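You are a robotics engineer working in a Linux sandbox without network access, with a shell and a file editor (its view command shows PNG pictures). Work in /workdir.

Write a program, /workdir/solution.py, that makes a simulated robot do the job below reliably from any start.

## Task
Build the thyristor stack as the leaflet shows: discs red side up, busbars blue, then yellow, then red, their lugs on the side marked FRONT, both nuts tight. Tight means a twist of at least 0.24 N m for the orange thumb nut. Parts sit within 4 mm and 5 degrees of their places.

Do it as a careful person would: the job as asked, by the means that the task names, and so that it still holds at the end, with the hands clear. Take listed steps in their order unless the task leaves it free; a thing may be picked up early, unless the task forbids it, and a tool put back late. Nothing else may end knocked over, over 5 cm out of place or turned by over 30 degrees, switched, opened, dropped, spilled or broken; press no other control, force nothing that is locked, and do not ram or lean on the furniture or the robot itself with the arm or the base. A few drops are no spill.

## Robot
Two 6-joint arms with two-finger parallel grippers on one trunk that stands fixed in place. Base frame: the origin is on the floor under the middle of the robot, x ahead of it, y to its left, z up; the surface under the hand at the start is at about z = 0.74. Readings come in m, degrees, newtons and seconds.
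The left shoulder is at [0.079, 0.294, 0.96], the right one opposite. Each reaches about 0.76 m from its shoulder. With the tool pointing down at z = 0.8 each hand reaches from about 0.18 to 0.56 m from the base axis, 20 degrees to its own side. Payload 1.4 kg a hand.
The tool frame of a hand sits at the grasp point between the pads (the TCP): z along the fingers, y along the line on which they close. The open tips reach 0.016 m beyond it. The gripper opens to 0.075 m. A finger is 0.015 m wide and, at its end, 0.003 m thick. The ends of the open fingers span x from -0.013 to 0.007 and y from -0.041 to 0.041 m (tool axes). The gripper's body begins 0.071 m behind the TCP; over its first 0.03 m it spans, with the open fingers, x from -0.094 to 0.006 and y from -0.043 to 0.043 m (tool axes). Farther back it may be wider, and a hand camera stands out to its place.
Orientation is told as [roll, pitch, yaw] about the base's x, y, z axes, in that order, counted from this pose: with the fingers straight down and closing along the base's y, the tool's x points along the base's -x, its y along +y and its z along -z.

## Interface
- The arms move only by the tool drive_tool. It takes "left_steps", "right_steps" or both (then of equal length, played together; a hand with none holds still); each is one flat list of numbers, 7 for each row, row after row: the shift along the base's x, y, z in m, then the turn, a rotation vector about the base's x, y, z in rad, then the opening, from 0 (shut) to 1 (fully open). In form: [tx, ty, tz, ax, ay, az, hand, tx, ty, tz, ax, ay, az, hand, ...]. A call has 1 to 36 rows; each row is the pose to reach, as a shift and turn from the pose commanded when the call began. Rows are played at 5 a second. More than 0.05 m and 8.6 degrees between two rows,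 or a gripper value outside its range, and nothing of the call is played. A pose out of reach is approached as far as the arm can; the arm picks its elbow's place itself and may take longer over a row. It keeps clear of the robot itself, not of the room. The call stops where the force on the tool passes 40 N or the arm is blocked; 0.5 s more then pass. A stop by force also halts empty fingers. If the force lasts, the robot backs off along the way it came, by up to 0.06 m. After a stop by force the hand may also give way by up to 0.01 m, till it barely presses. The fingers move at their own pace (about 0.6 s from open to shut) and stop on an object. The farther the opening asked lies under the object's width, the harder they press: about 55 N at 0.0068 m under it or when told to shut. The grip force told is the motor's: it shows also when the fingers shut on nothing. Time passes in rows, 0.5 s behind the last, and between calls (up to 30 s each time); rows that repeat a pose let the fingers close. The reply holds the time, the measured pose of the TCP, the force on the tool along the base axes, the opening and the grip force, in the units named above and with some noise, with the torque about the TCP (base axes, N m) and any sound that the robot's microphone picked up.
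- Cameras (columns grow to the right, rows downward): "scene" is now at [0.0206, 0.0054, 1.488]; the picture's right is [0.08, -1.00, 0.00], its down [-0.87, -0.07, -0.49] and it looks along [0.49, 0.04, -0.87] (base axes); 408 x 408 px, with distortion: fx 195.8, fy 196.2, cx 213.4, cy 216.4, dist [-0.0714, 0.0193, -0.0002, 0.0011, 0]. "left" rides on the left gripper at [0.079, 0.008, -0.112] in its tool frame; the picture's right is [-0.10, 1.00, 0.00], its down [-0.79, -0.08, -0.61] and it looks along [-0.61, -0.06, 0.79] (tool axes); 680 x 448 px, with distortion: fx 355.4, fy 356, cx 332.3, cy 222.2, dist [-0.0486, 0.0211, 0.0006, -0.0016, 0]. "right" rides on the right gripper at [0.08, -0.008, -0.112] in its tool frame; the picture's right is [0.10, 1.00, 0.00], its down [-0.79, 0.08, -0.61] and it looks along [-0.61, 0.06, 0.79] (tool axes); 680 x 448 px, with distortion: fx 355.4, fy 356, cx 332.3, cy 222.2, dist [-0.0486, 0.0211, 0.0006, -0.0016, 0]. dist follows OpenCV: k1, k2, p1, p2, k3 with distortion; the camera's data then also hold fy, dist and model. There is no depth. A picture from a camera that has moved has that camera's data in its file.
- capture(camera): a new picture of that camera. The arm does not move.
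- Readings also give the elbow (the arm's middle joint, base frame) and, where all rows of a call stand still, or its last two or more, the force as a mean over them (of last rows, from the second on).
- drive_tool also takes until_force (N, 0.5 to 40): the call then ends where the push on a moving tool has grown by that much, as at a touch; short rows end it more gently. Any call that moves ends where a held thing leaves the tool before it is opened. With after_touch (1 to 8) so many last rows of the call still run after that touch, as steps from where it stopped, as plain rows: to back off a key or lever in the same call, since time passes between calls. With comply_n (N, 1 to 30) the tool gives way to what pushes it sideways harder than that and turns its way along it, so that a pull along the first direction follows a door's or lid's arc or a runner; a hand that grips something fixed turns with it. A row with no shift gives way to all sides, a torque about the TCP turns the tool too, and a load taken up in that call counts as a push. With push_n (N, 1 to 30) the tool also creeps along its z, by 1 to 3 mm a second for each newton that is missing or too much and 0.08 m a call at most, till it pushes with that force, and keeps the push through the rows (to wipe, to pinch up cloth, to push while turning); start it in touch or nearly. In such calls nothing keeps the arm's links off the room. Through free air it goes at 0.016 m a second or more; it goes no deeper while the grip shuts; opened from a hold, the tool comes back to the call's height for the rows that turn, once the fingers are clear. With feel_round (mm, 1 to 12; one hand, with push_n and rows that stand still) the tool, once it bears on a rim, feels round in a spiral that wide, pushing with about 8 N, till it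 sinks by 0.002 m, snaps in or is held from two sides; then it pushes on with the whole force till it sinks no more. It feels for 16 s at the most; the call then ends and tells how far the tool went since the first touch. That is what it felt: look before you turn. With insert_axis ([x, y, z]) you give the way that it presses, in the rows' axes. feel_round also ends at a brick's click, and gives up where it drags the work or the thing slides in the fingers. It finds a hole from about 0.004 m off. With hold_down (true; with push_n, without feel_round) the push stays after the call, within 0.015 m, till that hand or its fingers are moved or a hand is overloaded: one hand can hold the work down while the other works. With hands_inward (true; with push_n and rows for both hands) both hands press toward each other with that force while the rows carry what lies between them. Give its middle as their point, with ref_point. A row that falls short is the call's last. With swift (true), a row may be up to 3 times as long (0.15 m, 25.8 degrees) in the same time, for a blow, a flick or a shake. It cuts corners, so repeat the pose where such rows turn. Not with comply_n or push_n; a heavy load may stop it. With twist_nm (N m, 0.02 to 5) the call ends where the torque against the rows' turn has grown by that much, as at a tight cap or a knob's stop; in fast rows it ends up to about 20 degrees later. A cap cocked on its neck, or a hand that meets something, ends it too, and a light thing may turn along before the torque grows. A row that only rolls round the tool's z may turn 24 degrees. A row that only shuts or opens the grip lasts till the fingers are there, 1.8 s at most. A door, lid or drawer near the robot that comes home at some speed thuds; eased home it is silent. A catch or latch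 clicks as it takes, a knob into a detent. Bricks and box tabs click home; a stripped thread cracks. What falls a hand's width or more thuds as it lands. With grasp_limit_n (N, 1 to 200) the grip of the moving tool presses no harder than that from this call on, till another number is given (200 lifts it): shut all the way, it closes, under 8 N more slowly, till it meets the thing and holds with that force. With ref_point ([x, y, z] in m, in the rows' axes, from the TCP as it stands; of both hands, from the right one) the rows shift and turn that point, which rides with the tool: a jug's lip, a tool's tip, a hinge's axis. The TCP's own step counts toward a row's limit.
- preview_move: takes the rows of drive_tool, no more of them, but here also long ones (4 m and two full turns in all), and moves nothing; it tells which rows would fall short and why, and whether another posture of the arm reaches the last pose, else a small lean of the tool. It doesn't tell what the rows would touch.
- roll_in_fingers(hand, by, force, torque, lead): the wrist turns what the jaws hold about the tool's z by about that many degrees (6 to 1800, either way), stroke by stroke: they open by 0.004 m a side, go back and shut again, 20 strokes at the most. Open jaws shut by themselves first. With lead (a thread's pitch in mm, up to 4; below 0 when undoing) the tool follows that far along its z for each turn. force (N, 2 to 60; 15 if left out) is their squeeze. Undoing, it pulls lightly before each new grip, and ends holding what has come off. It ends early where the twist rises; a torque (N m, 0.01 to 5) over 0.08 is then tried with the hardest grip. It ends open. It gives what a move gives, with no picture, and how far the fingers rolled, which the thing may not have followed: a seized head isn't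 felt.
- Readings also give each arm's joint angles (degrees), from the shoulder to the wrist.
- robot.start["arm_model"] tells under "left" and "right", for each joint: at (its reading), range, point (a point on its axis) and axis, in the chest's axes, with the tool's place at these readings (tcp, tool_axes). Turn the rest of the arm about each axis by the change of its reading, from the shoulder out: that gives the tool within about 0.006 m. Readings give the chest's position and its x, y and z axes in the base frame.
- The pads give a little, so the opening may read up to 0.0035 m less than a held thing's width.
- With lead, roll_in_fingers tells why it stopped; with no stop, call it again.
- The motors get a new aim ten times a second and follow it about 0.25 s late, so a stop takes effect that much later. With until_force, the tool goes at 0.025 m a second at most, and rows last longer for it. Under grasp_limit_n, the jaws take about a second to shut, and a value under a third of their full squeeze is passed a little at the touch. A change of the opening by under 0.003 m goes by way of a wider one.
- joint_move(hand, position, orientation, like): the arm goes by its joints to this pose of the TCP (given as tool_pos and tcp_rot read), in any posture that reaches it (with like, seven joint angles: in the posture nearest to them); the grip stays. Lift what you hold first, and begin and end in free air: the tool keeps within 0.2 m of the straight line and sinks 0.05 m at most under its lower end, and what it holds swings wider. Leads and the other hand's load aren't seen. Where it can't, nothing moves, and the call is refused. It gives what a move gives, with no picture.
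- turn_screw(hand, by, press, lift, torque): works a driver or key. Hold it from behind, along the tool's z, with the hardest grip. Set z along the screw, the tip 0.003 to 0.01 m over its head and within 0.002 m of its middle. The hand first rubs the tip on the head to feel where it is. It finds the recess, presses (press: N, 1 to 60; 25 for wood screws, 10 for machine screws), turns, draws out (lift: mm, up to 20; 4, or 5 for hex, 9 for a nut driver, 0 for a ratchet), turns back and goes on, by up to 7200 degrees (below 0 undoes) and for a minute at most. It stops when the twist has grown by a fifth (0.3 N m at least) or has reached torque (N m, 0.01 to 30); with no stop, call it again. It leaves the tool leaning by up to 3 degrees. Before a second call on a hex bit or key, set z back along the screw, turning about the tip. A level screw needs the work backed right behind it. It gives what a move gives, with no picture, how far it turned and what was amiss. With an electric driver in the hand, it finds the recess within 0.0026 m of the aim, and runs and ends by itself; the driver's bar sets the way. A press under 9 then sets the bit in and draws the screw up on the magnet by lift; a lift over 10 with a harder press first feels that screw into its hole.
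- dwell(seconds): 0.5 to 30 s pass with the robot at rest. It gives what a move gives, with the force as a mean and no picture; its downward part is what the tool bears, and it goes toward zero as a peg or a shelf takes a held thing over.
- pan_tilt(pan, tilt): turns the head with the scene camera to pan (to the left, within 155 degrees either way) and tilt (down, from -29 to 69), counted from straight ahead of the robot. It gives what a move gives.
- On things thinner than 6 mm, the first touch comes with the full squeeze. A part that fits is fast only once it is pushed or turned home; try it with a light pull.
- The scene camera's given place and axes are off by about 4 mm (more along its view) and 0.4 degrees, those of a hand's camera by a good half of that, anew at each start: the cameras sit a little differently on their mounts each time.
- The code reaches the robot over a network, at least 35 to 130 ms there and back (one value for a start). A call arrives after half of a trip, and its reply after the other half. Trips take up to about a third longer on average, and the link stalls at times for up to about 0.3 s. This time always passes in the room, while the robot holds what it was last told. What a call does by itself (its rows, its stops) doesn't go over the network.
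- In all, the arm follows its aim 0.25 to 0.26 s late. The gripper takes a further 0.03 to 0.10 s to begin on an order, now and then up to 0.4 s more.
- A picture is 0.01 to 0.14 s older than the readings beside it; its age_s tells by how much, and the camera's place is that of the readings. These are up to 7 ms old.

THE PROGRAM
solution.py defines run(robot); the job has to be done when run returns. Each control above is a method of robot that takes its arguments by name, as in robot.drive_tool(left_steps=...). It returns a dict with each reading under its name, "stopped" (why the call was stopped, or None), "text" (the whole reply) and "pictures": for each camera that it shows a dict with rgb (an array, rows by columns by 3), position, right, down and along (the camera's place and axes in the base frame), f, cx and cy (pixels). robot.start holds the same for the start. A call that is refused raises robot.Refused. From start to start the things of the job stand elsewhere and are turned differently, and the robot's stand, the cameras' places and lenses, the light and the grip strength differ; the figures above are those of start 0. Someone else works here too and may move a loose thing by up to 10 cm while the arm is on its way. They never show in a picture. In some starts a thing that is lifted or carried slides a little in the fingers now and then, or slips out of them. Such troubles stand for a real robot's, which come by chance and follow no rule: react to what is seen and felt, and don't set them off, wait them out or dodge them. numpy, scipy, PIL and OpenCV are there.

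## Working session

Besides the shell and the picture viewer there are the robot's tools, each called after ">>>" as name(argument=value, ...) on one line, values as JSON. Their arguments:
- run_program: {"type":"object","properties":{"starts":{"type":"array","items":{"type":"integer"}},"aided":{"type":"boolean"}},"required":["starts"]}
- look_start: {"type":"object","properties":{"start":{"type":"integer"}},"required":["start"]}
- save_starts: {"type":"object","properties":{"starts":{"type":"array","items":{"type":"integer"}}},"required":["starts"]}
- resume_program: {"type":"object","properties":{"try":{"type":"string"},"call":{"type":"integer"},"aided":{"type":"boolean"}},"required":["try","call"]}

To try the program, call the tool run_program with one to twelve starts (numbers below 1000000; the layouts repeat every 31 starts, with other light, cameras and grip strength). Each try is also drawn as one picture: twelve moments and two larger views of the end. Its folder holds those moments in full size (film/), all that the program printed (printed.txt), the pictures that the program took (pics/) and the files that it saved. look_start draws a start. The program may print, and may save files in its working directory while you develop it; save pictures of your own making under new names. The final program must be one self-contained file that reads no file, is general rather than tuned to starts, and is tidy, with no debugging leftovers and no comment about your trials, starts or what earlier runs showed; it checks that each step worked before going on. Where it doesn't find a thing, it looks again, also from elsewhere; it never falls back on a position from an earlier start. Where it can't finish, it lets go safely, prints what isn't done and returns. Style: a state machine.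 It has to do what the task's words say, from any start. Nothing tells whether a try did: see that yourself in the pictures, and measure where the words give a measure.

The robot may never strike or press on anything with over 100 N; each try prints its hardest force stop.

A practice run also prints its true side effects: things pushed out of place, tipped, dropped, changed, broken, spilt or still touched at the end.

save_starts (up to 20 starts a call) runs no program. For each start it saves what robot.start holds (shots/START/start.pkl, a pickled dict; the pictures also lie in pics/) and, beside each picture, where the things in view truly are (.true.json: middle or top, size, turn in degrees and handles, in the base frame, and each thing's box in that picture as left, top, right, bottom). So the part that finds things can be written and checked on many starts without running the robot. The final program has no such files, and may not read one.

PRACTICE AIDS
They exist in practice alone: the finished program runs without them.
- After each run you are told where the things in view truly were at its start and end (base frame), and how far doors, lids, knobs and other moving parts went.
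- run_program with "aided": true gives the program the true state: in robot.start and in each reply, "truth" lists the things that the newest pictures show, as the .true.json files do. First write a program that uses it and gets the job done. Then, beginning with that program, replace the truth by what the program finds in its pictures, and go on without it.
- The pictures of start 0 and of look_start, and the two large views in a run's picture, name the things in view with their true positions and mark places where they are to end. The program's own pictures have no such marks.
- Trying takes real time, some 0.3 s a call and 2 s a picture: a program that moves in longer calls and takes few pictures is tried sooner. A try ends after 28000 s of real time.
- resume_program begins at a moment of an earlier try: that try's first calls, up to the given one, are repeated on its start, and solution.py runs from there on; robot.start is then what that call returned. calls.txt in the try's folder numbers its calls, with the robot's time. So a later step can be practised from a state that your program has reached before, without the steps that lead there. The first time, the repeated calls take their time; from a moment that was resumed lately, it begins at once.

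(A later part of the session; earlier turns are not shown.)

View /workdir/m.png

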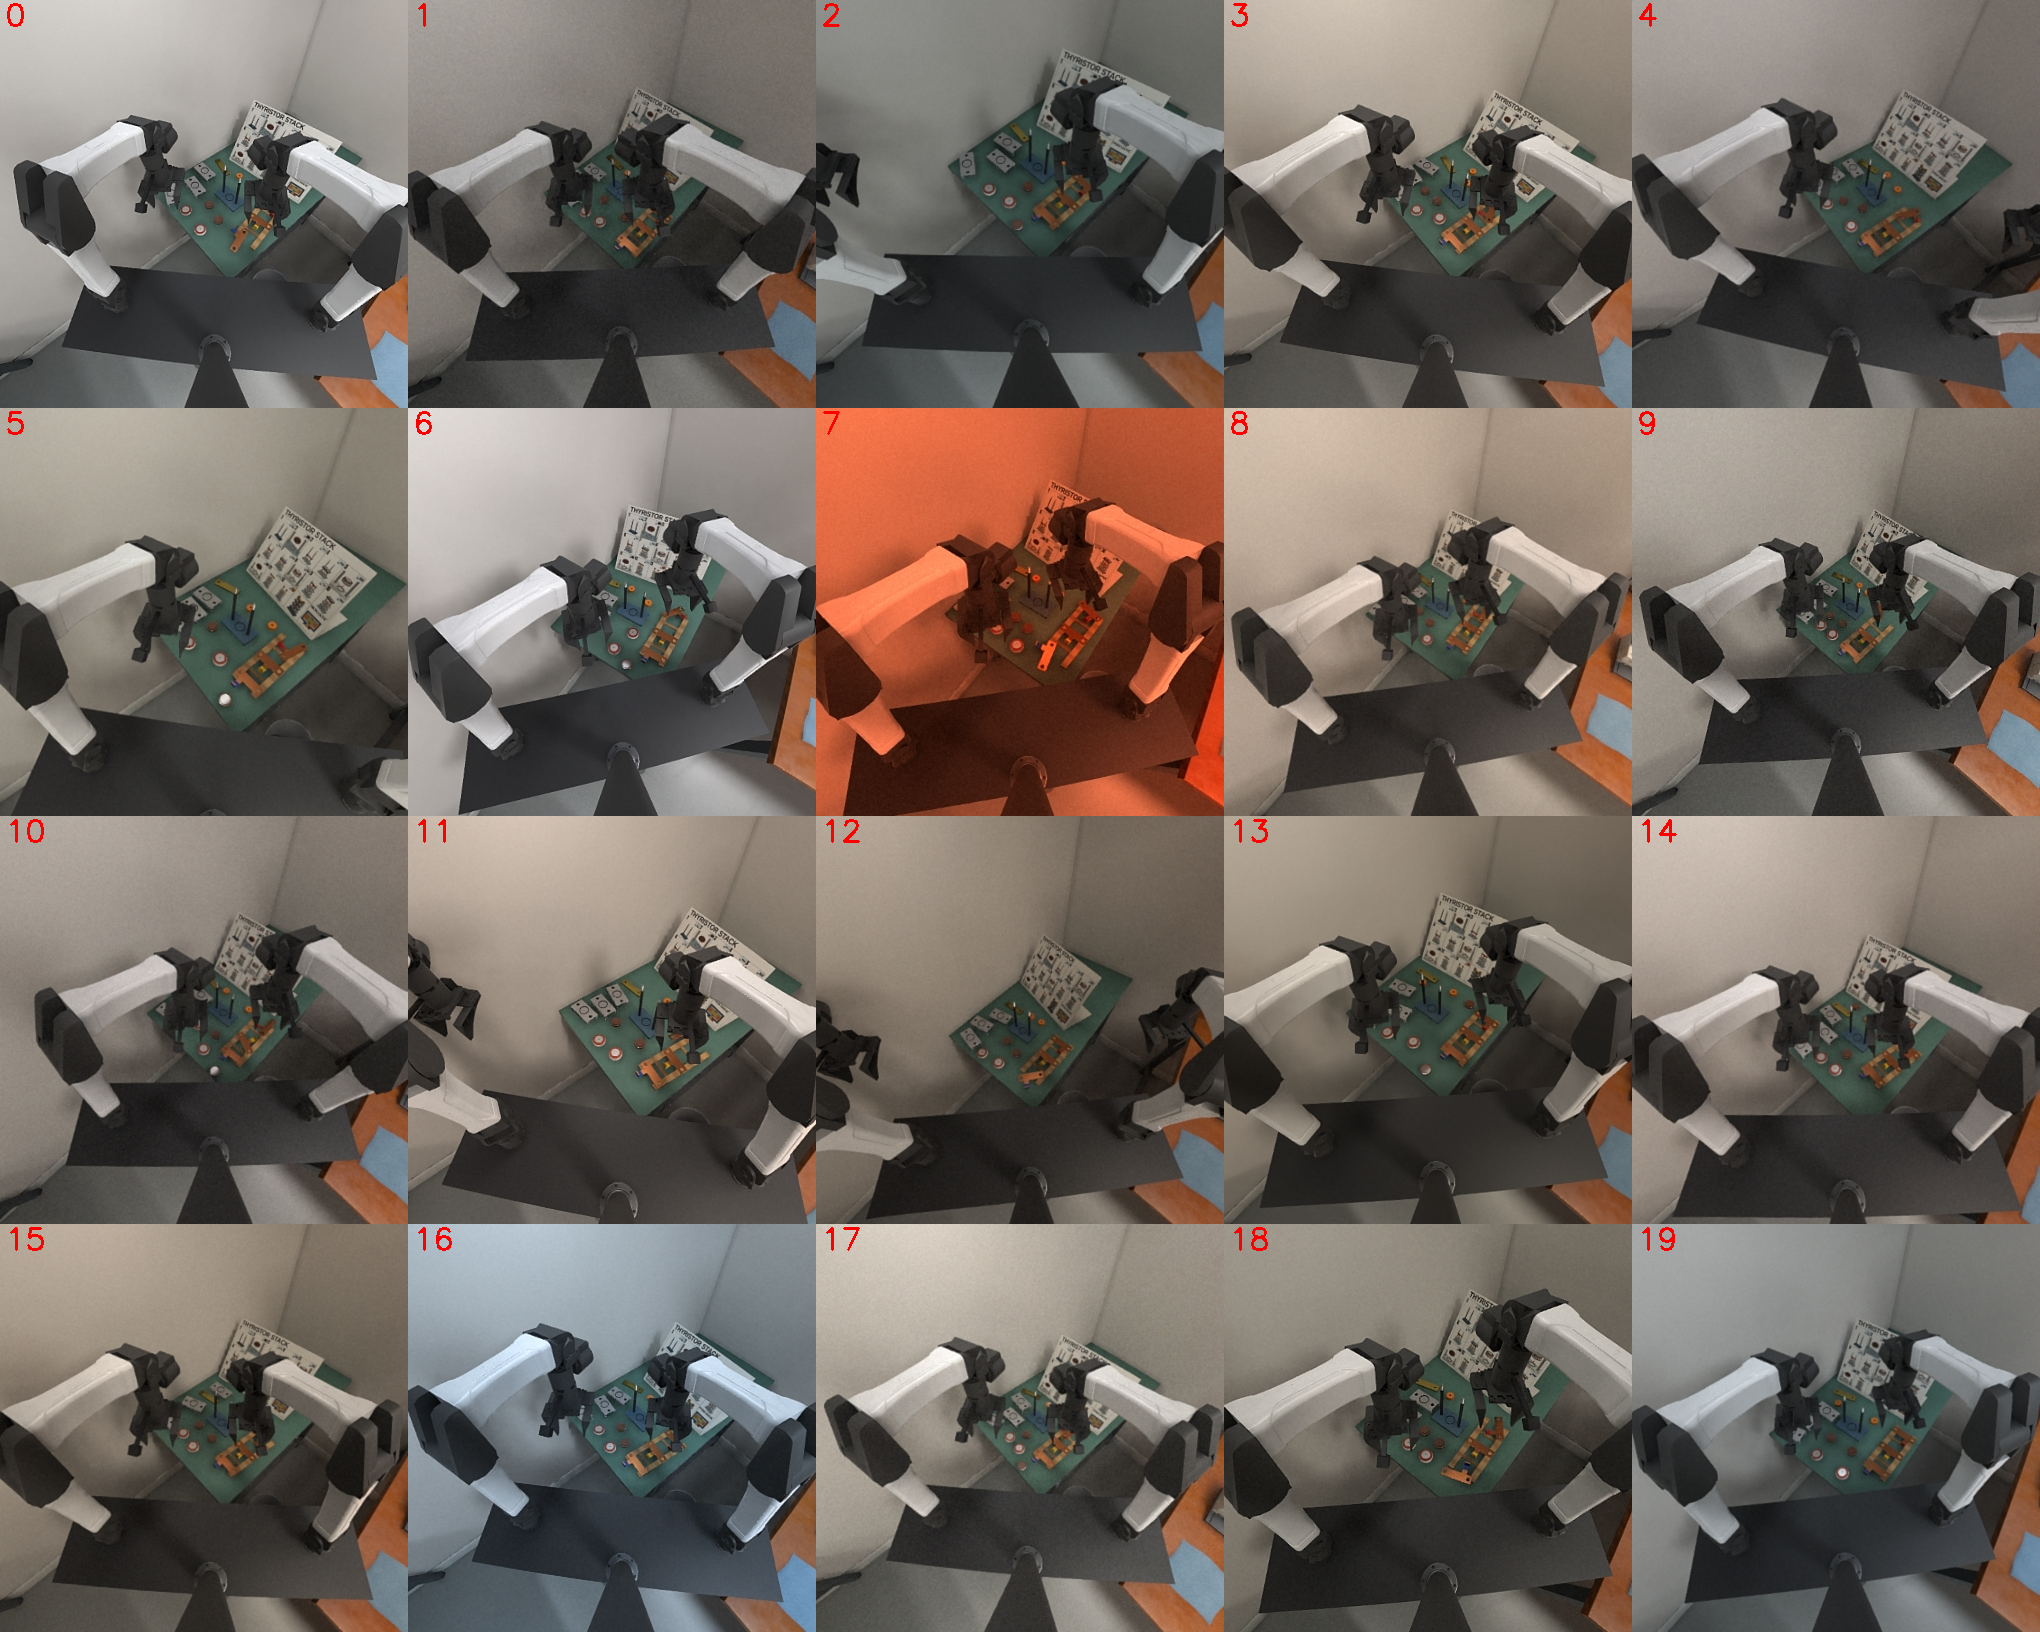

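```bash
cd /workdir; cat > survey2.py <<'E'
import json,sys,os,pickle
import numpy as np
import matplotlib
E
python3 -c "import matplotlib" ; python3 -c "
import scipy,cv2,numpy,PIL;print(scipy.__version__,cv2.__version__,numpy.__version__,PIL.__version__)"; which gcc g++ cc; python3 - <<'E'
import json,sys,os,pickle
import numpy as np
for s in range(31):
    st=pickle.load(open(f'shots/{s}/start.pkl','rb'))
    seen={}
    for c in ['scene','left','right']:
        for t in json.load(open(f'shots/{s}/pics/000_{c}.true.json'))['things']:
            seen[(t['name'],tuple(t['centre']))]=t
    ft=[t for k,t in seen.items() if k[0]=='stack foot']
    lf=[t for k,t in seen.items() if k[0]=='leaflet']
    print(s,len(seen),[(t['centre'][:2],t['yaw']) for t in ft+lf],st['left_tool_pos'],st['left_tcp_rot'],st['right_tool_pos'],st['right_tcp_rot'],st['chest position'],st['pictures']['left']['f'],st['pictures']['right']['f'])
    for k,t in sorted(seen.items()):
        if t['tilt']!=0: print('       tilt',k,t['yaw'],t['tilt'],t['foot_top_z'])
E
```

```text
1.16.1 4.12.0 2.3.5 12.3.0
0 15 [([0.544, -0.021], -135.0)] [0.3436, 0.1927, 0.9736] [-0.3, 0.3, 0.0] [0.3125, -0.1177, 0.973] [-0.3, 0.0, 0.3] [-0.0002, -0.0, 0.9599] 355.4 355.4
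       tilt ('blue-tipped busbar', (0.346, -0.058, 0.763)) 152.0 17 [0.74, 0.785]
1 15 [([0.544, -0.021], -135.0)] [0.3077, 0.1289, 0.9737] [-0.3, 0.1, -0.1] [0.2587, -0.0839, 1.0092] [0.2, 0.3, 0.1] [0.0001, 0.0001, 0.9601] 355.4 355.4
2 15 [([0.544, -0.021], -135.0)] [0.2501, 0.4736, 1.0184] [1.1, -0.1, 0.2] [0.314, -0.1154, 0.9732] [-0.2, -0.2, 0.2] [-0.0, 0.0001, 0.9601] 355.4 355.4
3 15 [([0.544, -0.021], -135.0)] [0.2872, 0.1705, 1.006] [-0.2, 0.2, 0.1] [0.3123, -0.1151, 0.9727] [0.0, 0.5, 0.1] [0.0001, -0.0001, 0.9599] 355.4 355.4
       tilt ('red-tipped busbar', (0.477, -0.159, 0.759)) 166.0 7 [0.74, 0.779]
4 15 [([0.544, -0.021], -135.0)] [0.2892, 0.1675, 1.0117] [0.2, 0.0, -0.1] [0.2697, -0.4505, 0.9711] [-1.0, -0.1, -0.2] [-0.0, 0.0001, 0.96] 355.4 355.4
5 15 [([0.544, -0.021], -135.0)] [0.2983, 0.1553, 0.9745] [-0.4, -1.0, 0.0] [0.2679, -0.4542, 1.0038] [-1.1, -0.1, -0.1] [-0.0, 0.0001, 0.96] 355.4 355.4
       tilt ('red-tipped busbar', (0.483, -0.203, 0.758)) 124.0 9 [0.739, 0.777]
6 16 [([0.474, -0.163], -135.0), ([0.705, -0.362], -129.0)] [0.2683, 0.0326, 0.9737] [0.5, 0.8, -0.2] [0.3034, -0.252, 1.0011] [0.4, 0.0, 0.0] [-0.0, 0.0001, 0.9597] 355.4 355.4
       tilt ('red-tipped busbar', (0.424, -0.348, 0.763)) -76.0 10 [0.74, 0.786]
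7 16 [([0.509, -0.127], -135.0), ([0.717, -0.324], -144.0)] [0.27, 0.0475, 0.9741] [0.1, -0.4, -0.1] [0.345, -0.1937, 0.9732] [-0.3, 0.0, -0.1] [0.0001, 0.0, 0.96] 355.4 355.4
       tilt ('blue-tipped busbar', (0.296, -0.105, 0.761)) 146.0 10 [0.739, 0.783]
8 15 [([0.544, -0.092], -135.0)] [0.2645, 0.0721, 0.9735] [-0.1, -0.3, -0.1] [0.2954, -0.1561, 1.0214] [0.2, 0.1, -0.1] [0.0002, 0.0, 0.96] 355.4 355.4
       tilt ('red-tipped busbar', (0.486, -0.282, 0.759)) 149.0 7 [0.74, 0.779]
9 16 [([0.509, -0.056], -135.0), ([0.707, -0.279], -143.0)] [0.313, 0.115, 0.9734] [0.8, 0.5, 0.2] [0.294, -0.1598, 0.9734] [0.3, -0.1, -0.1] [-0.0001, -0.0001, 0.9601] 355.4 355.4
       tilt ('red-tipped busbar', (0.478, -0.216, 0.758)) -14.0 8 [0.737, 0.779]
10 15 [([0.509, -0.057], -135.0)] [0.2662, 0.0655, 0.9742] [-0.2, -0.4, -0.2] [0.2869, -0.1702, 1.0181] [0.3, 0.2, 0.0] [-0.0002, -0.0001, 0.9601] 355.4 355.4
       tilt ('red-tipped busbar', (0.445, -0.245, 0.758)) 136.0 10 [0.74, 0.775]
11 15 [([0.544, -0.021], -135.0)] [0.2518, 0.4714, 1.0171] [1.0, 0.0, 0.1] [0.3186, -0.099, 0.9729] [0.2, 0.2, 0.1] [-0.0, 0.0001, 0.96] 355.4 355.4
       tilt ('red-tipped busbar', (0.508, -0.173, 0.76)) -56.0 15 [0.74, 0.78]
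12 15 [] [0.2483, 0.4748, 1.0066] [0.9, -0.1, 0.0] [0.2728, -0.4485, 0.991] [-1.1, -0.2, -0.3] [0.0001, -0.0, 0.9601] 355.4 355.4
       tilt ('blue-tipped busbar', (0.294, -0.037, 0.758)) -88.0 7 [0.74, 0.777]
13 15 [([0.544, -0.021], -135.0)] [0.3069, 0.1294, 0.9737] [-0.3, 0.2, -0.2] [0.3419, -0.1966, 0.9729] [0.3, 0.2, 0.0] [-0.0, -0.0001, 0.9599] 355.4 355.4
14 15 [([0.509, -0.056], -135.0)] [0.3059, 0.1323, 0.9736] [-0.1, 0.1, -0.2] [0.3085, -0.1271, 0.9732] [-0.1, 0.0, 0.2] [0.0, 0.0001, 0.9601] 355.4 355.4
15 15 [([0.544, -0.021], -135.0)] [0.2921, 0.163, 1.0019] [0.2, -0.1, 0.0] [0.3194, -0.0992, 0.9727] [-0.2, -0.1, 0.3] [-0.0002, -0.0, 0.96] 355.4 355.4
       tilt ('red-tipped busbar', (0.465, -0.21, 0.76)) -5.0 13 [0.739, 0.781]
16 16 [([0.544, -0.021], -135.0), ([0.706, -0.234], -140.0)] [0.2869, 0.1754, 1.0166] [-0.3, -0.9, -0.1] [0.3199, -0.093, 0.973] [0.1, 0.2, 0.3] [0.0001, 0.0, 0.9599] 355.4 355.4
17 16 [([0.544, -0.021], -135.0), ([0.698, -0.218], -133.0)] [0.296, 0.155, 1.0148] [-0.3, 0.1, 0.1] [0.314, -0.1067, 0.9726] [-0.2, 0.8, 0.1] [0.0, -0.0001, 0.96] 355.4 355.4
       tilt ('red-tipped busbar', (0.498, -0.163, 0.76)) 127.0 11 [0.74, 0.781]
18 15 [([0.474, -0.092], -135.0)] [0.2632, 0.0723, 0.9743] [-0.6, 0.0, -0.1] [0.288, -0.1693, 1.0312] [0.3, 0.0, 0.0] [-0.0, -0.0002, 0.96] 355.4 355.4
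       tilt ('blue-tipped busbar', (0.272, -0.096, 0.757)) 62.0 6 [0.739, 0.775]
       tilt ('red-tipped busbar', (0.431, -0.257, 0.757)) 170.0 9 [0.736, 0.779]
19 16 [([0.474, -0.092], -135.0), ([0.691, -0.271], -135.0)] [0.3174, 0.0932, 0.9734] [0.5, 1.0, -0.2] [0.3395, -0.2013, 0.9731] [0.3, 0.2, 0.0] [-0.0, -0.0, 0.96] 355.4 355.4
20 16 [([0.509, -0.127], -135.0), ([0.74, -0.323], -141.0)] [0.266, 0.0567, 0.9777] [0.3, -0.2, -0.2] [0.3568, -0.2214, 0.9728] [0.3, 0.0, -0.1] [-0.0001, 0.0, 0.9599] 355.4 355.4
21 15 [([0.544, -0.021], -135.0)] [0.2931, 0.1627, 0.9952] [0.1, -0.2, 0.1] [0.2987, -0.1502, 0.9731] [0.3, 0.1, -0.1] [-0.0, -0.0001, 0.96] 355.4 355.4
       tilt ('red-tipped busbar', (0.445, -0.145, 0.762)) -138.0 11 [0.74, 0.785]
22 15 [([0.58, 0.014], -135.0)] [0.2905, 0.1659, 1.0011] [0.0, -0.3, -0.1] [0.3221, -0.0917, 0.9729] [-0.1, -0.3, 0.1] [0.0002, -0.0, 0.9601] 355.4 355.4
       tilt ('blue-tipped busbar', (0.385, 0.012, 0.758)) 125.0 11 [0.74, 0.776]
23 15 [([0.544, -0.021], -135.0)] [0.293, 0.1606, 0.9735] [0.2, -0.1, -0.2] [0.2715, -0.4475, 0.9697] [-0.9, -0.1, -0.3] [-0.0, 0.0, 0.9601] 355.4 355.4
       tilt ('blue-tipped busbar', (0.334, -0.019, 0.758)) -47.0 8 [0.737, 0.778]
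24 15 [([0.544, -0.021], -135.0)] [0.3448, 0.191, 0.9722] [-0.2, 0.3, 0.0] [0.2683, -0.4502, 0.9698] [-0.7, 0.1, -0.1] [0.0002, 0.0001, 0.96] 355.4 355.4
       tilt ('red-tipped busbar', (0.507, -0.201, 0.761)) 142.0 17 [0.74, 0.782]
25 15 [([0.544, -0.092], -135.0)] [0.2622, 0.0749, 1.0059] [-0.5, 0.1, -0.1] [0.2946, -0.158, 0.9731] [0.2, 0.1, -0.1] [0.0, -0.0, 0.96] 355.4 355.4
26 15 [([0.544, -0.021], -135.0)] [0.3046, 0.1347, 0.9735] [-0.2, 0.1, -0.1] [0.3097, -0.1259, 0.9988] [0.5, -0.2, 0.0] [0.0, 0.0, 0.9601] 355.4 355.4
27 16 [([0.474, -0.092], -135.0), ([0.706, -0.28], -146.0)] [0.2706, 0.0503, 0.974] [-0.5, -0.8, -0.2] [0.3228, -0.2267, 0.9734] [0.4, 0.1, 0.1] [-0.0, 0.0001, 0.9599] 355.4 355.4
       tilt ('blue-tipped busbar', (0.231, -0.107, 0.756)) 119.0 11 [0.734, 0.778]
28 16 [([0.509, -0.056], -135.0), ([0.697, -0.289], -130.0)] [0.3108, 0.1252, 0.9739] [0.2, -0.2, 0.0] [0.3135, -0.1164, 0.973] [-0.2, -0.1, 0.2] [0.0001, 0.0, 0.9602] 355.4 355.4
       tilt ('blue-tipped busbar', (0.277, -0.067, 0.76)) -109.0 12 [0.739, 0.78]
       tilt ('red-tipped busbar', (0.437, -0.269, 0.762)) 14.0 9 [0.74, 0.783]
29 16 [([0.509, -0.057], -135.0), ([0.691, -0.245], -138.0)] [0.3011, 0.1431, 0.9736] [-0.1, 0.1, 0.0] [0.3035, -0.1386, 1.0175] [0.2, 0.1, 0.0] [0.0, 0.0, 0.96] 355.4 355.4
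30 16 [([0.474, -0.092], -135.0), ([0.691, -0.29], -141.0)] [0.2719, 0.0401, 0.975] [-0.5, -0.7, -0.2] [0.3269, -0.2209, 0.973] [0.3, 0.2, -0.1] [0.0, -0.0001, 0.9601] 355.4 355.4Traceback (most recent call last):
  File "<string>", line 1, in <module>
    import matplotlib
ModuleNotFoundError: No module named 'matplotlib'
which: no gcc in (/usr/local/sbin:/usr/local/bin:/usr/sbin:/usr/bin:/sbin:/bin)
which: no g++ in (/usr/local/sbin:/usr/local/bin:/usr/sbin:/usr/bin:/sbin:/bin)
which: no cc in (/usr/local/sbin:/usr/local/bin:/usr/sbin:/usr/bin:/sbin:/bin)
```

```bash
cd /workdir; mkdir -p dev; cat > dev/base.py <<'E'
import numpy as np, cv2, time, pickle
from scipy.spatial.transform import Rotation as Rot
R0 = np.diag([-1.0, 1.0, -1.0])
def rpy2R(rpy):
    return Rot.from_euler('xyz', rpy, degrees=True).as_matrix() @ R0
def R2rpy(R):
    return Rot.from_matrix(R @ R0.T).as_euler('xyz', degrees=True)
class Arm:
    def __init__(s, robot, side):
        s.robot=robot; s.side=side
        r=robot.start
        s.p=np.array(r[side+'_tool_pos']); s.R=rpy2R(r[side+'_tcp_rot']); s.g=min(1,r[side+'_opening']/0.075)
        s.last=r
    def go(s,p=None,R=None,g=None,step=0.04,ang=7.0,hold=0,**kw):
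        p=s.p if p is None else np.array(p,float); R=s.R if R is None else R; g=s.g if g is None else g
        rv=Rot.from_matrix(R@s.R.T).as_rotvec()
        n=int(max(1,np.ceil(np.linalg.norm(p-s.p)/step),np.ceil(np.degrees(np.linalg.norm(rv))/ang)))
        rows=[]
        for i in range(1,n+1): rows+=list((p-s.p)*i/n)+list(rv*i/n)+[g]
        rows+=rows[-7:]*hold
        t=time.time()
        r=s.robot.drive_tool(**{s.side+'_steps':[float(x) for x in rows]},**kw)
        s.p=p;s.R=R;s.g=g;s.last=r
        print(s.side,'go',np.round(p,4),np.round(R2rpy(R),1),'->',r[s.side+'_tool_pos'],r[s.side+'_tcp_rot'],r[s.side+'_ft_force'],r['stopped'],list(r.get('pictures',{})),'t',r['time'],'real %.1f'%(time.time()-t))
        return r
E
cat dev/base.py > solution.py; cat >> solution.py <<'E'
def run(robot):
    L=Arm(robot,'left'); Rr=Arm(robot,'right')
    r=L.go([0.25,0.42,1.02])
    print(r['text']); print(r.keys())
    r=Rr.go([0.3,-0.15,1.05])
    r=Rr.go([0.45,-0.1,1.06],rpy2R([0,-20,-45]))
    robot.capture(camera='right')
    r=Rr.go([0.58,-0.10,1.03],rpy2R([0,-25,-45]))
    robot.capture(camera='right')
    r=Rr.go([0.50,-0.22,1.03],rpy2R([0,-25,-45]))
    robot.capture(camera='right')
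    r=Rr.go([0.54,-0.24,0.93],rpy2R([0,-25,-45]))
    robot.capture(camera='right')
    r=Rr.go([0.54,-0.24,1.03],rpy2R([0,-25,-45]))
    r=Rr.go([0.64,-0.12,1.03],rpy2R([0,-25,-45]))
    r=Rr.go([0.64,-0.12,0.95],rpy2R([0,-25,-45]))
    r=robot.capture(camera='right')
    print(r['text']); print(r.keys())
E
```

```text
(no output)
```

>>> run_program(starts=[0], aided=true)

```text
start 0: the program ran to its end; ended at 12 s after 14 calls; force stops 0; side effects: none; picture: runs/004_start0/film.png
truly, at the start (base frame, m): brown insulator middle [0.5, 0.069, 0.749], turned -132.0 degrees; blue-tipped busbar middle [0.346, -0.058, 0.763], turned 152.0 degrees; cooling block middle [0.541, 0.25, 0.752], turned -158.0 degrees; disc thyristor middle [0.462, 0.17, 0.75], turned -149.0 degrees; yellow-tipped busbar middle [0.42, -0.149, 0.762], turned -125.0 degrees; cooling block middle [0.596, 0.146, 0.752], turned -142.0 degrees; disc thyristor middle [0.373, 0.094, 0.75], turned 146.0 degrees; red-tipped busbar middle [0.501, -0.207, 0.762], turned -125.0 degrees; cooling block middle [0.692, 0.11, 0.752], turned -137.0 degrees; brown insulator middle [0.427, 0.022, 0.749], turned 24.0 degrees; clamp bar middle [0.74, 0.024, 0.745], turned -149.0 degrees; orange thumb nut middle [0.677, -0.064, 0.75], turned 118.0 degrees; orange thumb nut middle [0.585, -0.144, 0.75], turned 67.0 degrees; busbar rest middle [0.434, -0.159, 0.745], turned -125.0 degrees; stack foot middle [0.544, -0.021, 0.834], turned -135.0 degrees
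truly, at the end (base frame, m): brown insulator middle [0.5, 0.069, 0.749], turned -132.0 degrees; blue-tipped busbar middle [0.346, -0.058, 0.763], turned 152.0 degrees; cooling block middle [0.541, 0.25, 0.752], turned -158.0 degrees; disc thyristor middle [0.462, 0.17, 0.75], turned -149.0 degrees; yellow-tipped busbar middle [0.42, -0.149, 0.762], turned -125.0 degrees; cooling block middle [0.596, 0.146, 0.752], turned -142.0 degrees; disc thyristor middle [0.373, 0.094, 0.75], turned 146.0 degrees; red-tipped busbar middle [0.501, -0.207, 0.762], turned -125.0 degrees; cooling block middle [0.692, 0.11, 0.752], turned -137.0 degrees; brown insulator middle [0.427, 0.022, 0.749], turned 24.0 degrees; clamp bar middle [0.74, 0.024, 0.745], turned -149.0 degrees; orange thumb nut middle [0.677, -0.064, 0.75], turned 118.0 degrees; orange thumb nut middle [0.585, -0.144, 0.75], turned 67.0 degrees; busbar rest middle [0.434, -0.159, 0.745], turned -125.0 degrees; stack foot middle [0.544, -0.021, 0.834], turned -135.0 degrees; leaflet middle [0.747, -0.233, 0.873], turned -128.0 degrees
left go [0.25 0.42 1.02] [-0.3  0.3  0. ] -> [0.2496, 0.42, 1.0202] [0.2, 0.2, 0.2] [-1.6, -0.9, -0.8] None [] t 2.0 real 1.4
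time: 2.0
left_tool_pos: [0.2496, 0.42, 1.0202]
left_tcp_rot: [0.2, 0.2, 0.2]
left_ft_force: [-1.6, -0.9, -0.8]
left_ft_torque: [0.01, -0.04, 0.04]
left_opening: 0.075
left_grip_force: 0.1
left_joint angles: [-27.1, -1.3, 0.0, 96.8, 84.7, 90.2, -26.9]
left_elbow: [0.072, 0.3059, 1.2241]
right_tool_pos: [0.3125, -0.1177, 0.973]
right_tcp_rot: [-0.3, 0.0, 0.3]
right_ft_force: [0.2, -0.3, -0.4]
right_ft_torque: [0.0, -0.03, -0.01]
right_opening: 0.075
right_grip_force: 0.1
right_joint angles: [31.7, 16.8, 0.0, 86.8, 76.5, 90.3, 31.4]
right_elbow: [0.1421, -0.2489, 1.2129]
left joints allow a turn about the tool's z of: [90.0, -160.0]
chest position: [-0.0002, -0.0, 0.9599]
chest axes: [[1.0, 0.0, 0.0], [0.0, 1.0, 0.0], [0.0, 0.0, 1.0]]
head pan, tilt: [4.7, 60.4]
dict_keys(['stopped', 'text', 'time', 'left_tool_pos', 'left_tcp_rot', 'left_ft_force', 'left_ft_torque', 'left_opening', 'left_grip_force', 'left_joint angles', 'left_elbow', 'right_tool_pos', 'right_tcp_rot', 'right_ft_force', 'right_ft_torque', 'right_opening', 'right_grip_force', 'right_joint angles', 'right_elbow', "left joints allow a turn about the tool's z of", 'chest position', 'chest axes', 'head pan, tilt', 'truth', 'pictures'])
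right go [ 0.3  -0.15  1.05] [-0.3  0.   0.3] -> [0.3035, -0.1406, 1.0247] [-0.4, 0.2, 0.2] [0.1, -0.6, -1.1] None [] t 3.1 real 0.8
right go [ 0.45 -0.1   1.06] [  0. -20. -45.] -> [0.3574, -0.1231, 1.0301] [-1.6, -7.6, -16.1] [-3.2, -1.7, -2.5] None [] t 4.5 real 1.0
right go [ 0.58 -0.1   1.03] [ -0. -25. -45.] -> [0.401, -0.1227, 1.0182] [-2.0, -9.2, -16.4] [3.8, 2.6, 2.8] None [] t 5.6 real 0.8
right go [ 0.5  -0.22  1.03] [ -0. -25. -45.] -> [0.323, -0.2445, 1.0175] [-2.4, -9.5, -16.5] [2.6, 0.8, 1.5] None [] t 7.0 real 0.9
right go [ 0.54 -0.24  0.93] [ -0. -25. -45.] -> [0.3627, -0.2625, 0.9195] [-2.2, -9.7, -16.4] [0.3, -1.0, 1.0] None [] t 8.2 real 0.9
right go [ 0.54 -0.24  1.03] [ -0. -25. -45.] -> [0.3608, -0.2637, 1.0169] [-2.3, -9.6, -16.4] [-2.4, 0.0, -1.1] None [] t 9.4 real 0.8
right go [ 0.64 -0.12  1.03] [ -0. -25. -45.] -> [0.4339, -0.1739, 1.0176] [-2.0, -9.5, -16.0] [-1.5, -0.4, -1.3] None [] t 10.8 real 1.0
right go [ 0.64 -0.12  0.95] [ -0. -25. -45.] -> [0.4352, -0.1736, 0.9351] [-2.1, -9.3, -16.0] [0.9, -0.7, 0.3] None [] t 12.0 real 1.4
taken
dict_keys(['stopped', 'text', 'taken', 'truth', 'pictures'])
```

```bash
cd /workdir; ls -R runs/004_start0; cat runs/004_start0/calls.txt | cut -c1-300
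```

```text
runs/004_start0:
calls.txt
film
film.png
pics
printed.txt
solution.py

runs/004_start0/film:
00_0s.png
01_0s.png
02_6s.png
03_6s.png
04_6s.png
05_6s.png
06_11s.png
07_11s.png
08_11s.png
09_11s.png
10_12s.png
11_12s.png

runs/004_start0/pics:
000_left.json
000_left.png
000_right.json
000_right.png
000_scene.json
000_scene.png
004_right.json
004_right.png
007_right.json
007_right.png
009_right.json
009_right.png
011_right.json
011_right.png
016_right.json
016_right.png
1 2.0 s drive_tool
2 3.1 s drive_tool
3 4.5 s drive_tool
4 4.5 s capture
5 5.6 s drive_tool
6 5.6 s capture
7 7.0 s drive_tool
8 7.1 s capture
9 8.2 s drive_tool
10 8.3 s capture
11 9.4 s drive_tool
12 10.8 s drive_tool
13 12.0 s drive_tool
14 12.0 s capture
```

View /workdir/runs/004_start0/film.png

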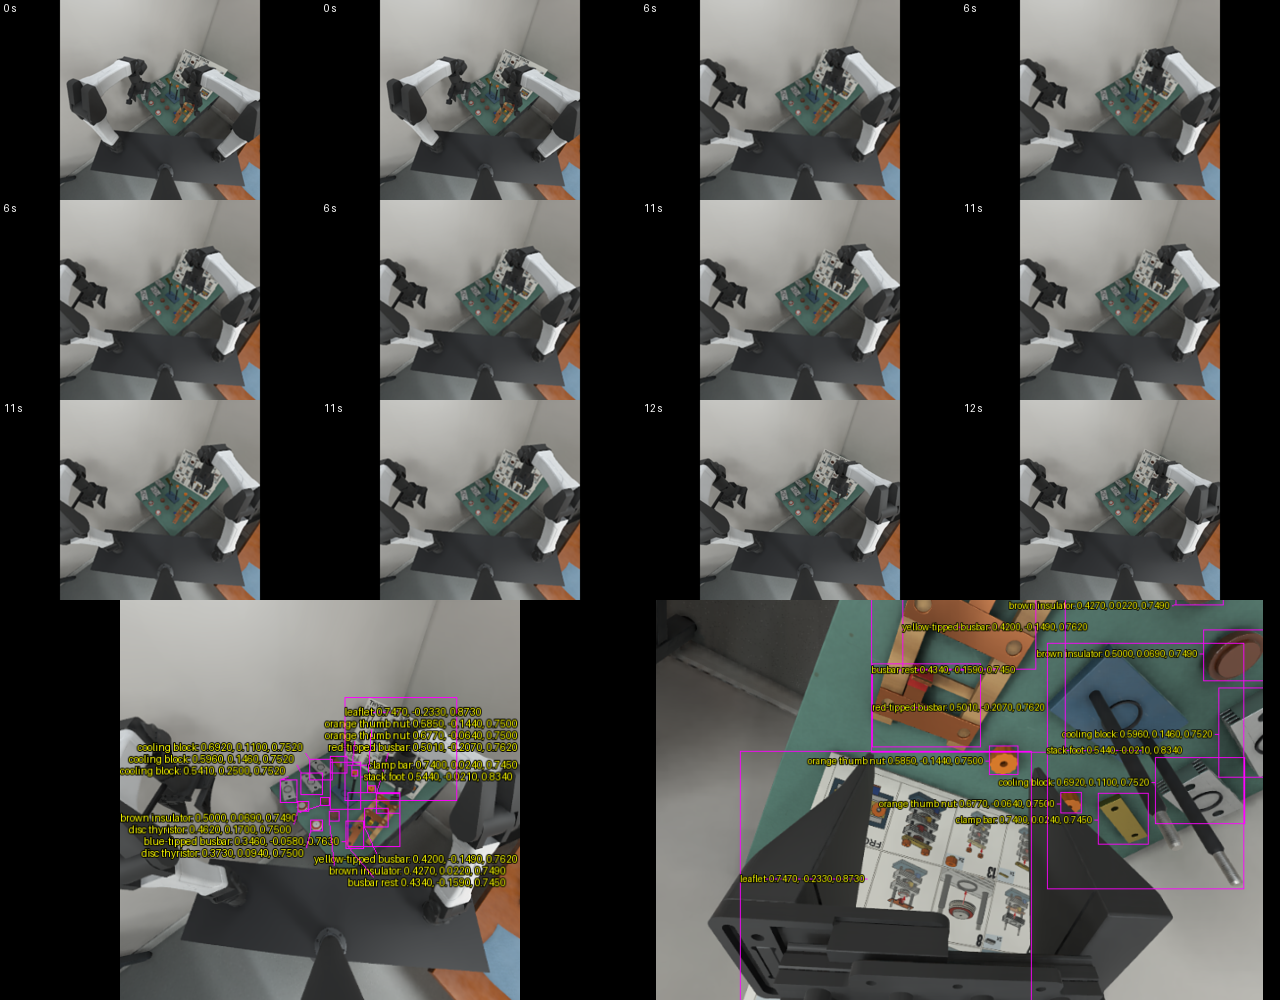

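```bash
cd /workdir; cat > dev/kin.py <<'E'
import numpy as np
from scipy.spatial.transform import Rotation as Rot
R0 = np.diag([-1.0, 1.0, -1.0])
def rpy2R(rpy):
    return Rot.from_euler('xyz', rpy, degrees=True).as_matrix() @ R0
def R2rpy(R):
    return Rot.from_matrix(R @ R0.T).as_euler('xyz', degrees=True)
def rotv(v):
    import cv2
    return cv2.Rodrigues(np.asarray(v,float))[0]
def logR(R):
    import cv2
    return cv2.Rodrigues(R)[0].ravel()
def tool(yaw,pitch,roll=0):
    "tool leaning forward by pitch, heading yaw"
    return Rot.from_euler('ZYX',[yaw,-pitch,roll],degrees=True).as_matrix()@R0
IDX=[0,1,3,4,5,6]
class Kin:
    def __init__(s,start,side):
        m=start['arm_model'][side]; c=np.array(start['chest position'])
        s.at=np.radians(np.array(m['at'])[IDX]); s.rng=np.radians(np.array(m['range'])[IDX])
        s.pt=np.array(m['point'])[IDX]+c; s.ax=np.array(m['axis'])[IDX]; s.ax/=np.linalg.norm(s.ax,axis=1)[:,None]
        s.tcp=np.array(m['tcp'])+c
        u,_,vt=np.linalg.svd(np.array(m['tool_axes']).T); s.R=u@vt
    def fk(s,q,jac=False):
        R=np.eye(3);t=np.zeros(3);P=[];A=[]
        for i in range(6):
            P.append(R@s.pt[i]+t);A.append(R@s.ax[i])
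            Ri=rotv(s.ax[i]*(q[i]-s.at[i]))
            t=t+R@(s.pt[i]-Ri@s.pt[i]);R=R@Ri
        p=R@s.tcp+t;Rt=R@s.R
        if not jac: return p,Rt
        A=np.array(A);P=np.array(P)
        return p,Rt,np.vstack([np.cross(A,p-P).T,A.T]),P
    def ik(s,p,R,q0=None,it=60):
        if q0 is None:
            q=np.radians([0,40,70,50,90,0.]); d=np.array(p)-s.pt[0]; q[0]=np.arctan2(d[1],d[0])*s.ax[0][2]
        else: q=q0.copy()
        W=np.array([1,1,1,.2,.2,.2])
        lo=s.rng[:,0].copy();lo[2]=np.radians(14)
        for k in range(it):
            pp,RR,J,_=s.fk(q,True)
            e=np.r_[p-pp,logR(R@RR.T)]*W
            if np.linalg.norm(e)<1e-5:break
            Jw=J*W[:,None]
            dq=np.linalg.solve(Jw.T@Jw+1e-4*np.eye(6),Jw.T@e)
            dq*=min(1,0.4/np.abs(dq).max())
            q=np.clip(q+dq,lo,s.rng[:,1])
        return q,np.linalg.norm(e)
E
cat > dev/t1.py <<'E'
import pickle,sys
sys.path.insert(0,'dev')
from kin import *
st=pickle.load(open('shots/0/start.pkl','rb'))
K={s:Kin(st,s) for s in('left','right')}
p,R=K['left'].fk(np.radians([-27.1,-1.3,96.8,84.7,90.2,-26.9]));print(p,R2rpy(R))
np.set_printoptions(precision=1,suppress=True,linewidth=200)
for foot in [(0.544,-0.021),(0.58,0.014),(0.474,-0.163)]:
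  for side,yaw,off in [('right',45,0),('right',45,-0.05),('left',-45,0),('left',-45,-0.05)]:
    for z in (0.77,0.86,0.95):
        out=[]
        for pit in range(0,91,10):
            d=np.array([np.cos(np.radians(yaw)),np.sin(np.radians(yaw))])
            q,e=K[side].ik(np.r_[np.array(foot)+off*d,z],tool(yaw,pit))
            out.append('%4d'%np.degrees(q[2]) if e<5e-4 else '   -')
        print(foot,side,yaw,off,z,''.join(out))
# leaflet views
n=np.array([np.cos(np.radians(-38)),np.sin(np.radians(-38)),0])
for side in K:
  for p in [(0.5,-0.1,1.0),(0.55,-0.12,1.0),(0.6,-0.1,0.98),(0.55,-0.25,0.98),(0.6,-0.15,0.95)]:
    for pit in (10,20,30,40):
        q,e=K[side].ik(np.array(p),tool(-38,pit))
        if e<5e-4: print(side,p,pit,np.degrees(q))
E
python3 dev/t1.py
```

```text
[0.24944098 0.42011904 1.01993201] [0.08682402 0.26497994 0.19639962]
(0.544, -0.021) right 45 0 0.77    -   -  40  67  83  96 105 111 113   -
(0.544, -0.021) right 45 0 0.86    -   -   -  58  77  92 104 112 117 119
(0.544, -0.021) right 45 0 0.95    -   -   -  31  63  81  95 107 115 120
(0.544, -0.021) right 45 -0.05 0.77    -  46  70  87 100 110 118 123 125   -
(0.544, -0.021) right 45 -0.05 0.86    -  26  60  79  94 107 117 125 130 131
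(0.544, -0.021) right 45 -0.05 0.95    -   -  35  63  82  96 109 119 127 132
(0.544, -0.021) left -45 0 0.77    -   -   -  55  75  89  99 105 107 106
(0.544, -0.021) left -45 0 0.86    -   -   -  44  69  85  97 106 112 114
(0.544, -0.021) left -45 0 0.95    -   -   -   -  52  74  89 101 110 115
(0.544, -0.021) left -45 -0.05 0.77    -  14  59  79  93 105 113 119 120   -
(0.544, -0.021) left -45 -0.05 0.86    -   -  48  71  88 101 112 120 125 127
(0.544, -0.021) left -45 -0.05 0.95    -   -   -  53  75  91 104 115 123 128
(0.58, 0.014) right 45 0 0.77    -   -   -  32  62  78  89  96  99  98
(0.58, 0.014) right 45 0 0.86    -   -   -   -  54  74  88  97 103 105
(0.58, 0.014) right 45 0 0.95    -   -   -   -  27  61  79  92 101 106
(0.58, 0.014) right 45 -0.05 0.77    -   -  40  66  83  96 105 110 113   -
(0.58, 0.014) right 45 -0.05 0.86    -   -   -  57  77  92 103 112 117 119
(0.58, 0.014) right 45 -0.05 0.95    -   -   -  31  63  81  95 106 115 120
(0.58, 0.014) left -45 0 0.77    -   -   -  45  68  83  93 100 102 101
(0.58, 0.014) left -45 0 0.86    -   -   -  28  61  79  92 101 107 109
(0.58, 0.014) left -45 0 0.95    -   -   -   -  41  67  84  96 104 110
(0.58, 0.014) left -45 -0.05 0.77    -   -  50  72  88  99 108 114 115   -
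(0.58, 0.014) left -45 -0.05 0.86    -   -  35  64  82  96 107 115 120 122
(0.58, 0.014) left -45 -0.05 0.95    -   -   -  43  68  85  99 110 118 123
(0.474, -0.163) right 45 0 0.77   68  84  97 109 119 128 135 139   -   -
(0.474, -0.163) right 45 0 0.86   58  76  90 102 114 124 133 140 145   -
(0.474, -0.163) right 45 0 0.95    -  57  74  88 101 113 124 133 141 146
(0.474, -0.163) right 45 -0.05 0.77   87  99 111 121 130 138 144 147   -   -
(0.474, -0.163) right 45 -0.05 0.86   79  91 103 114 124 133 142 149 153   -
(0.474, -0.163) right 45 -0.05 0.95   62  76  88 100 111 121 131 141 149 155
(0.474, -0.163) left -45 0 0.77    -   -   -   -  56  74  86  93  96  95
(0.474, -0.163) left -45 0 0.86    -   -   -   -  47  70  85  95 101 103
(0.474, -0.163) left -45 0 0.95    -   -   -   -   -  56  76  89  98 104
(0.474, -0.163) left -45 -0.05 0.77    -   -  26  62  80  93 103 109 111   -
(0.474, -0.163) left -45 -0.05 0.86    -   -   -  52  74  90 102 110 116 118
(0.474, -0.163) left -45 -0.05 0.95    -   -   -   -  59  79  94 105 113 119
right (0.5, -0.1, 1.0) 40 [ 32.6  40.4  48.2  75.8 127.3  65.4]
right (0.55, -0.25, 0.98) 30 [  9.7  39.4  52.7  66.7 111.7  43.6]
right (0.55, -0.25, 0.98) 40 [ 12.4  31.   69.3  51.5 119.7  42.8]
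```

View /workdir/runs/004_start0/pics/016_right.png

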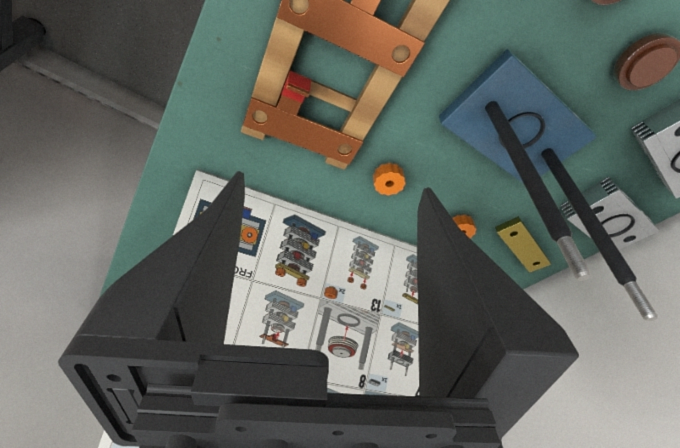

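```bash
cd /workdir; cat > dev/base.py <<'E'
import time, pickle, cv2
class Arm:
    def __init__(s, robot, side):
        s.robot=robot; s.side=side
        r=robot.start
        s.p=np.array(r[side+'_tool_pos']); s.R=rpy2R(r[side+'_tcp_rot']); s.g=min(1,r[side+'_opening']/0.075)
        s.last=r; s.K=Kin(ST or r,side)
    def go(s,p=None,R=None,g=None,step=0.04,ang=7.0,hold=0,**kw):
        p=s.p if p is None else np.array(p,float); R=s.R if R is None else R; g=s.g if g is None else g
        rv=Rot.from_matrix(R@s.R.T).as_rotvec()
        n=int(max(1,np.ceil(np.linalg.norm(p-s.p)/step),np.ceil(np.degrees(np.linalg.norm(rv))/ang)))
        rows=[]
        for i in range(1,n+1):
            rows+=list((p-s.p)*i/n)+list(rv*i/n)+[g]
            q,e=s.K.ik(s.p+(p-s.p)*i/n,rotv(rv*i/n)@s.R)
            if e>1e-3: print('   IK miss row',i,e,np.round(np.degrees(q)))
        rows+=rows[-7:]*hold
        t=time.time()
        r=s.robot.drive_tool(**{s.side+'_steps':[float(x) for x in rows]},**kw)
        s.p=p;s.R=R;s.g=g;s.last=r
        print(s.side,'go',np.round(p,4),np.round(R2rpy(R),1),'->',r[s.side+'_tool_pos'],r[s.side+'_tcp_rot'],r[s.side+'_ft_force'],r[s.side+'_opening'],r['stopped'],'t',r['time'],'real %.1f'%(time.time()-t))
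        return r
ST=None
E
cat dev/kin.py dev/base.py > solution.py; cat >> solution.py <<'E'
def run(robot):
    L=Arm(robot,'left'); Rr=Arm(robot,'right')
    r=L.go([0.25,0.42,1.0])
    r=Rr.go([0.42,-0.2,1.0],tool(-10,30))
    r=Rr.go([0.52,-0.17,1.02],tool(-25,50))
    robot.capture(camera='right')
    for p in [(0.60,-0.27,1.02),(0.63,-0.19,1.02),(0.66,-0.11,1.02),(0.64,-0.11,0.93),(0.60,-0.19,0.93),(0.56,-0.27,0.93),(0.54,-0.27,0.86),(0.58,-0.19,0.86)]:
        Rr.go(p,tool(-25,50))
        robot.capture(camera='right')
E
cat > dev/mock.py <<'E'
import pickle,sys
sys.path.insert(0,'.')
import solution
class M:
    start=pickle.load(open('shots/%s/start.pkl'%sys.argv[1],'rb'))
    def __getattr__(s,k): return lambda **kw: s.start
solution.run(M())
E
python3 dev/mock.py 0 | cut -c1-100
```

```text
left go [0.25 0.42 1.  ] [-0.3  0.3  0. ] -> [0.3436, 0.1927, 0.9736] [-0.3, 0.3, 0.0] [0.2, 0.1, 0.
right go [ 0.42 -0.2   1.  ] [ -0. -30. -10.] -> [0.3125, -0.1177, 0.973] [-0.3, 0.0, 0.3] [-0.1, -0
right go [ 0.52 -0.17  1.02] [  0. -50. -25.] -> [0.3125, -0.1177, 0.973] [-0.3, 0.0, 0.3] [-0.1, -0
right go [ 0.6  -0.27  1.02] [  0. -50. -25.] -> [0.3125, -0.1177, 0.973] [-0.3, 0.0, 0.3] [-0.1, -0
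right go [ 0.63 -0.19  1.02] [  0. -50. -25.] -> [0.3125, -0.1177, 0.973] [-0.3, 0.0, 0.3] [-0.1, -0
   IK miss row 1 0.005743803962285886 [ 20.  61.  14.  65. 123.  32.]
   IK miss row 2 0.023659121381055182 [ 22.  63.  14.  63. 124.  33.]
   IK miss row 3 0.04241577927067203 [ 24.  65.  14.  61. 125.  33.]
right go [ 0.66 -0.11  1.02] [  0. -50. -25.] -> [0.3125, -0.1177, 0.973] [-0.3, 0.0, 0.3] [-0.1, -0
   IK miss row 1 0.0241498595375145 [ 25.  66.  14.  61. 125.  35.]
   IK miss row 2 0.0068096311974099955 [ 25.  68.  14.  60. 126.  37.]
right go [ 0.64 -0.11  0.93] [  0. -50. -25.] -> [0.3125, -0.1177, 0.973] [-0.3, 0.0, 0.3] [-0.1, -0
right go [ 0.6  -0.19  0.93] [  0. -50. -25.] -> [0.3125, -0.1177, 0.973] [-0.3, 0.0, 0.3] [-0.1, -0
right go [ 0.56 -0.27  0.93] [  0. -50. -25.] -> [0.3125, -0.1177, 0.973] [-0.3, 0.0, 0.3] [-0.1, -0
right go [ 0.54 -0.27  0.86] [  0. -50. -25.] -> [0.3125, -0.1177, 0.973] [-0.3, 0.0, 0.3] [-0.1, -0
right go [ 0.58 -0.19  0.86] [  0. -50. -25.] -> [0.3125, -0.1177, 0.973] [-0.3, 0.0, 0.3] [-0.1, -0
```

```bash
cd /workdir; cat dev/kin.py dev/base.py > solution.py; cat >> solution.py <<'E'
def run(robot):
    L=Arm(robot,'left'); Rr=Arm(robot,'right')
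    r=L.go([0.25,0.42,1.0])
    r=Rr.go([0.42,-0.2,1.0],tool(-10,30))
    r=Rr.go([0.52,-0.17,1.02],tool(-25,50))
    robot.capture(camera='right')
    for p,y,pi in [((0.60,-0.29,1.04),-25,60),((0.65,-0.22,1.04),-15,60),((0.68,-0.17,1.04),0,60),((0.67,-0.17,0.96),0,50),((0.62,-0.22,0.96),-20,50),((0.57,-0.30,0.96),-30,50),((0.56,-0.29,0.87),-30,45),((0.60,-0.21,0.87),-15,45),((0.60,-0.21,1.0),-15,45),((0.45,-0.1,1.0),30,30),((0.5,-0.05,0.99),40,35)]:
        Rr.go(p,tool(y,pi))
        robot.capture(camera='right')
E
python3 dev/mock.py 0 | cut -c1-70
```

```text
left go [0.25 0.42 1.  ] [-0.3  0.3  0. ] -> [0.3436, 0.1927, 0.9736] 
right go [ 0.42 -0.2   1.  ] [ -0. -30. -10.] -> [0.3125, -0.1177, 0.9
right go [ 0.52 -0.17  1.02] [  0. -50. -25.] -> [0.3125, -0.1177, 0.9
right go [ 0.6  -0.29  1.04] [ -0. -60. -25.] -> [0.3125, -0.1177, 0.9
right go [ 0.65 -0.22  1.04] [  0. -60. -15.] -> [0.3125, -0.1177, 0.9
right go [ 0.68 -0.17  1.04] [  0. -60.   0.] -> [0.3125, -0.1177, 0.9
right go [ 0.67 -0.17  0.96] [  0. -50.   0.] -> [0.3125, -0.1177, 0.9
right go [ 0.62 -0.22  0.96] [ -0. -50. -20.] -> [0.3125, -0.1177, 0.9
right go [ 0.57 -0.3   0.96] [  0. -50. -30.] -> [0.3125, -0.1177, 0.9
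right go [ 0.56 -0.29  0.87] [ -0. -45. -30.] -> [0.3125, -0.1177, 0.9
right go [ 0.6  -0.21  0.87] [ -0. -45. -15.] -> [0.3125, -0.1177, 0.9
right go [ 0.6  -0.21  1.  ] [ -0. -45. -15.] -> [0.3125, -0.1177, 0.9
right go [ 0.45 -0.1   1.  ] [  0. -30.  30.] -> [0.3125, -0.1177, 0.9
right go [ 0.5  -0.05  0.99] [  0. -35.  40.] -> [0.3125, -0.1177, 0.9
```

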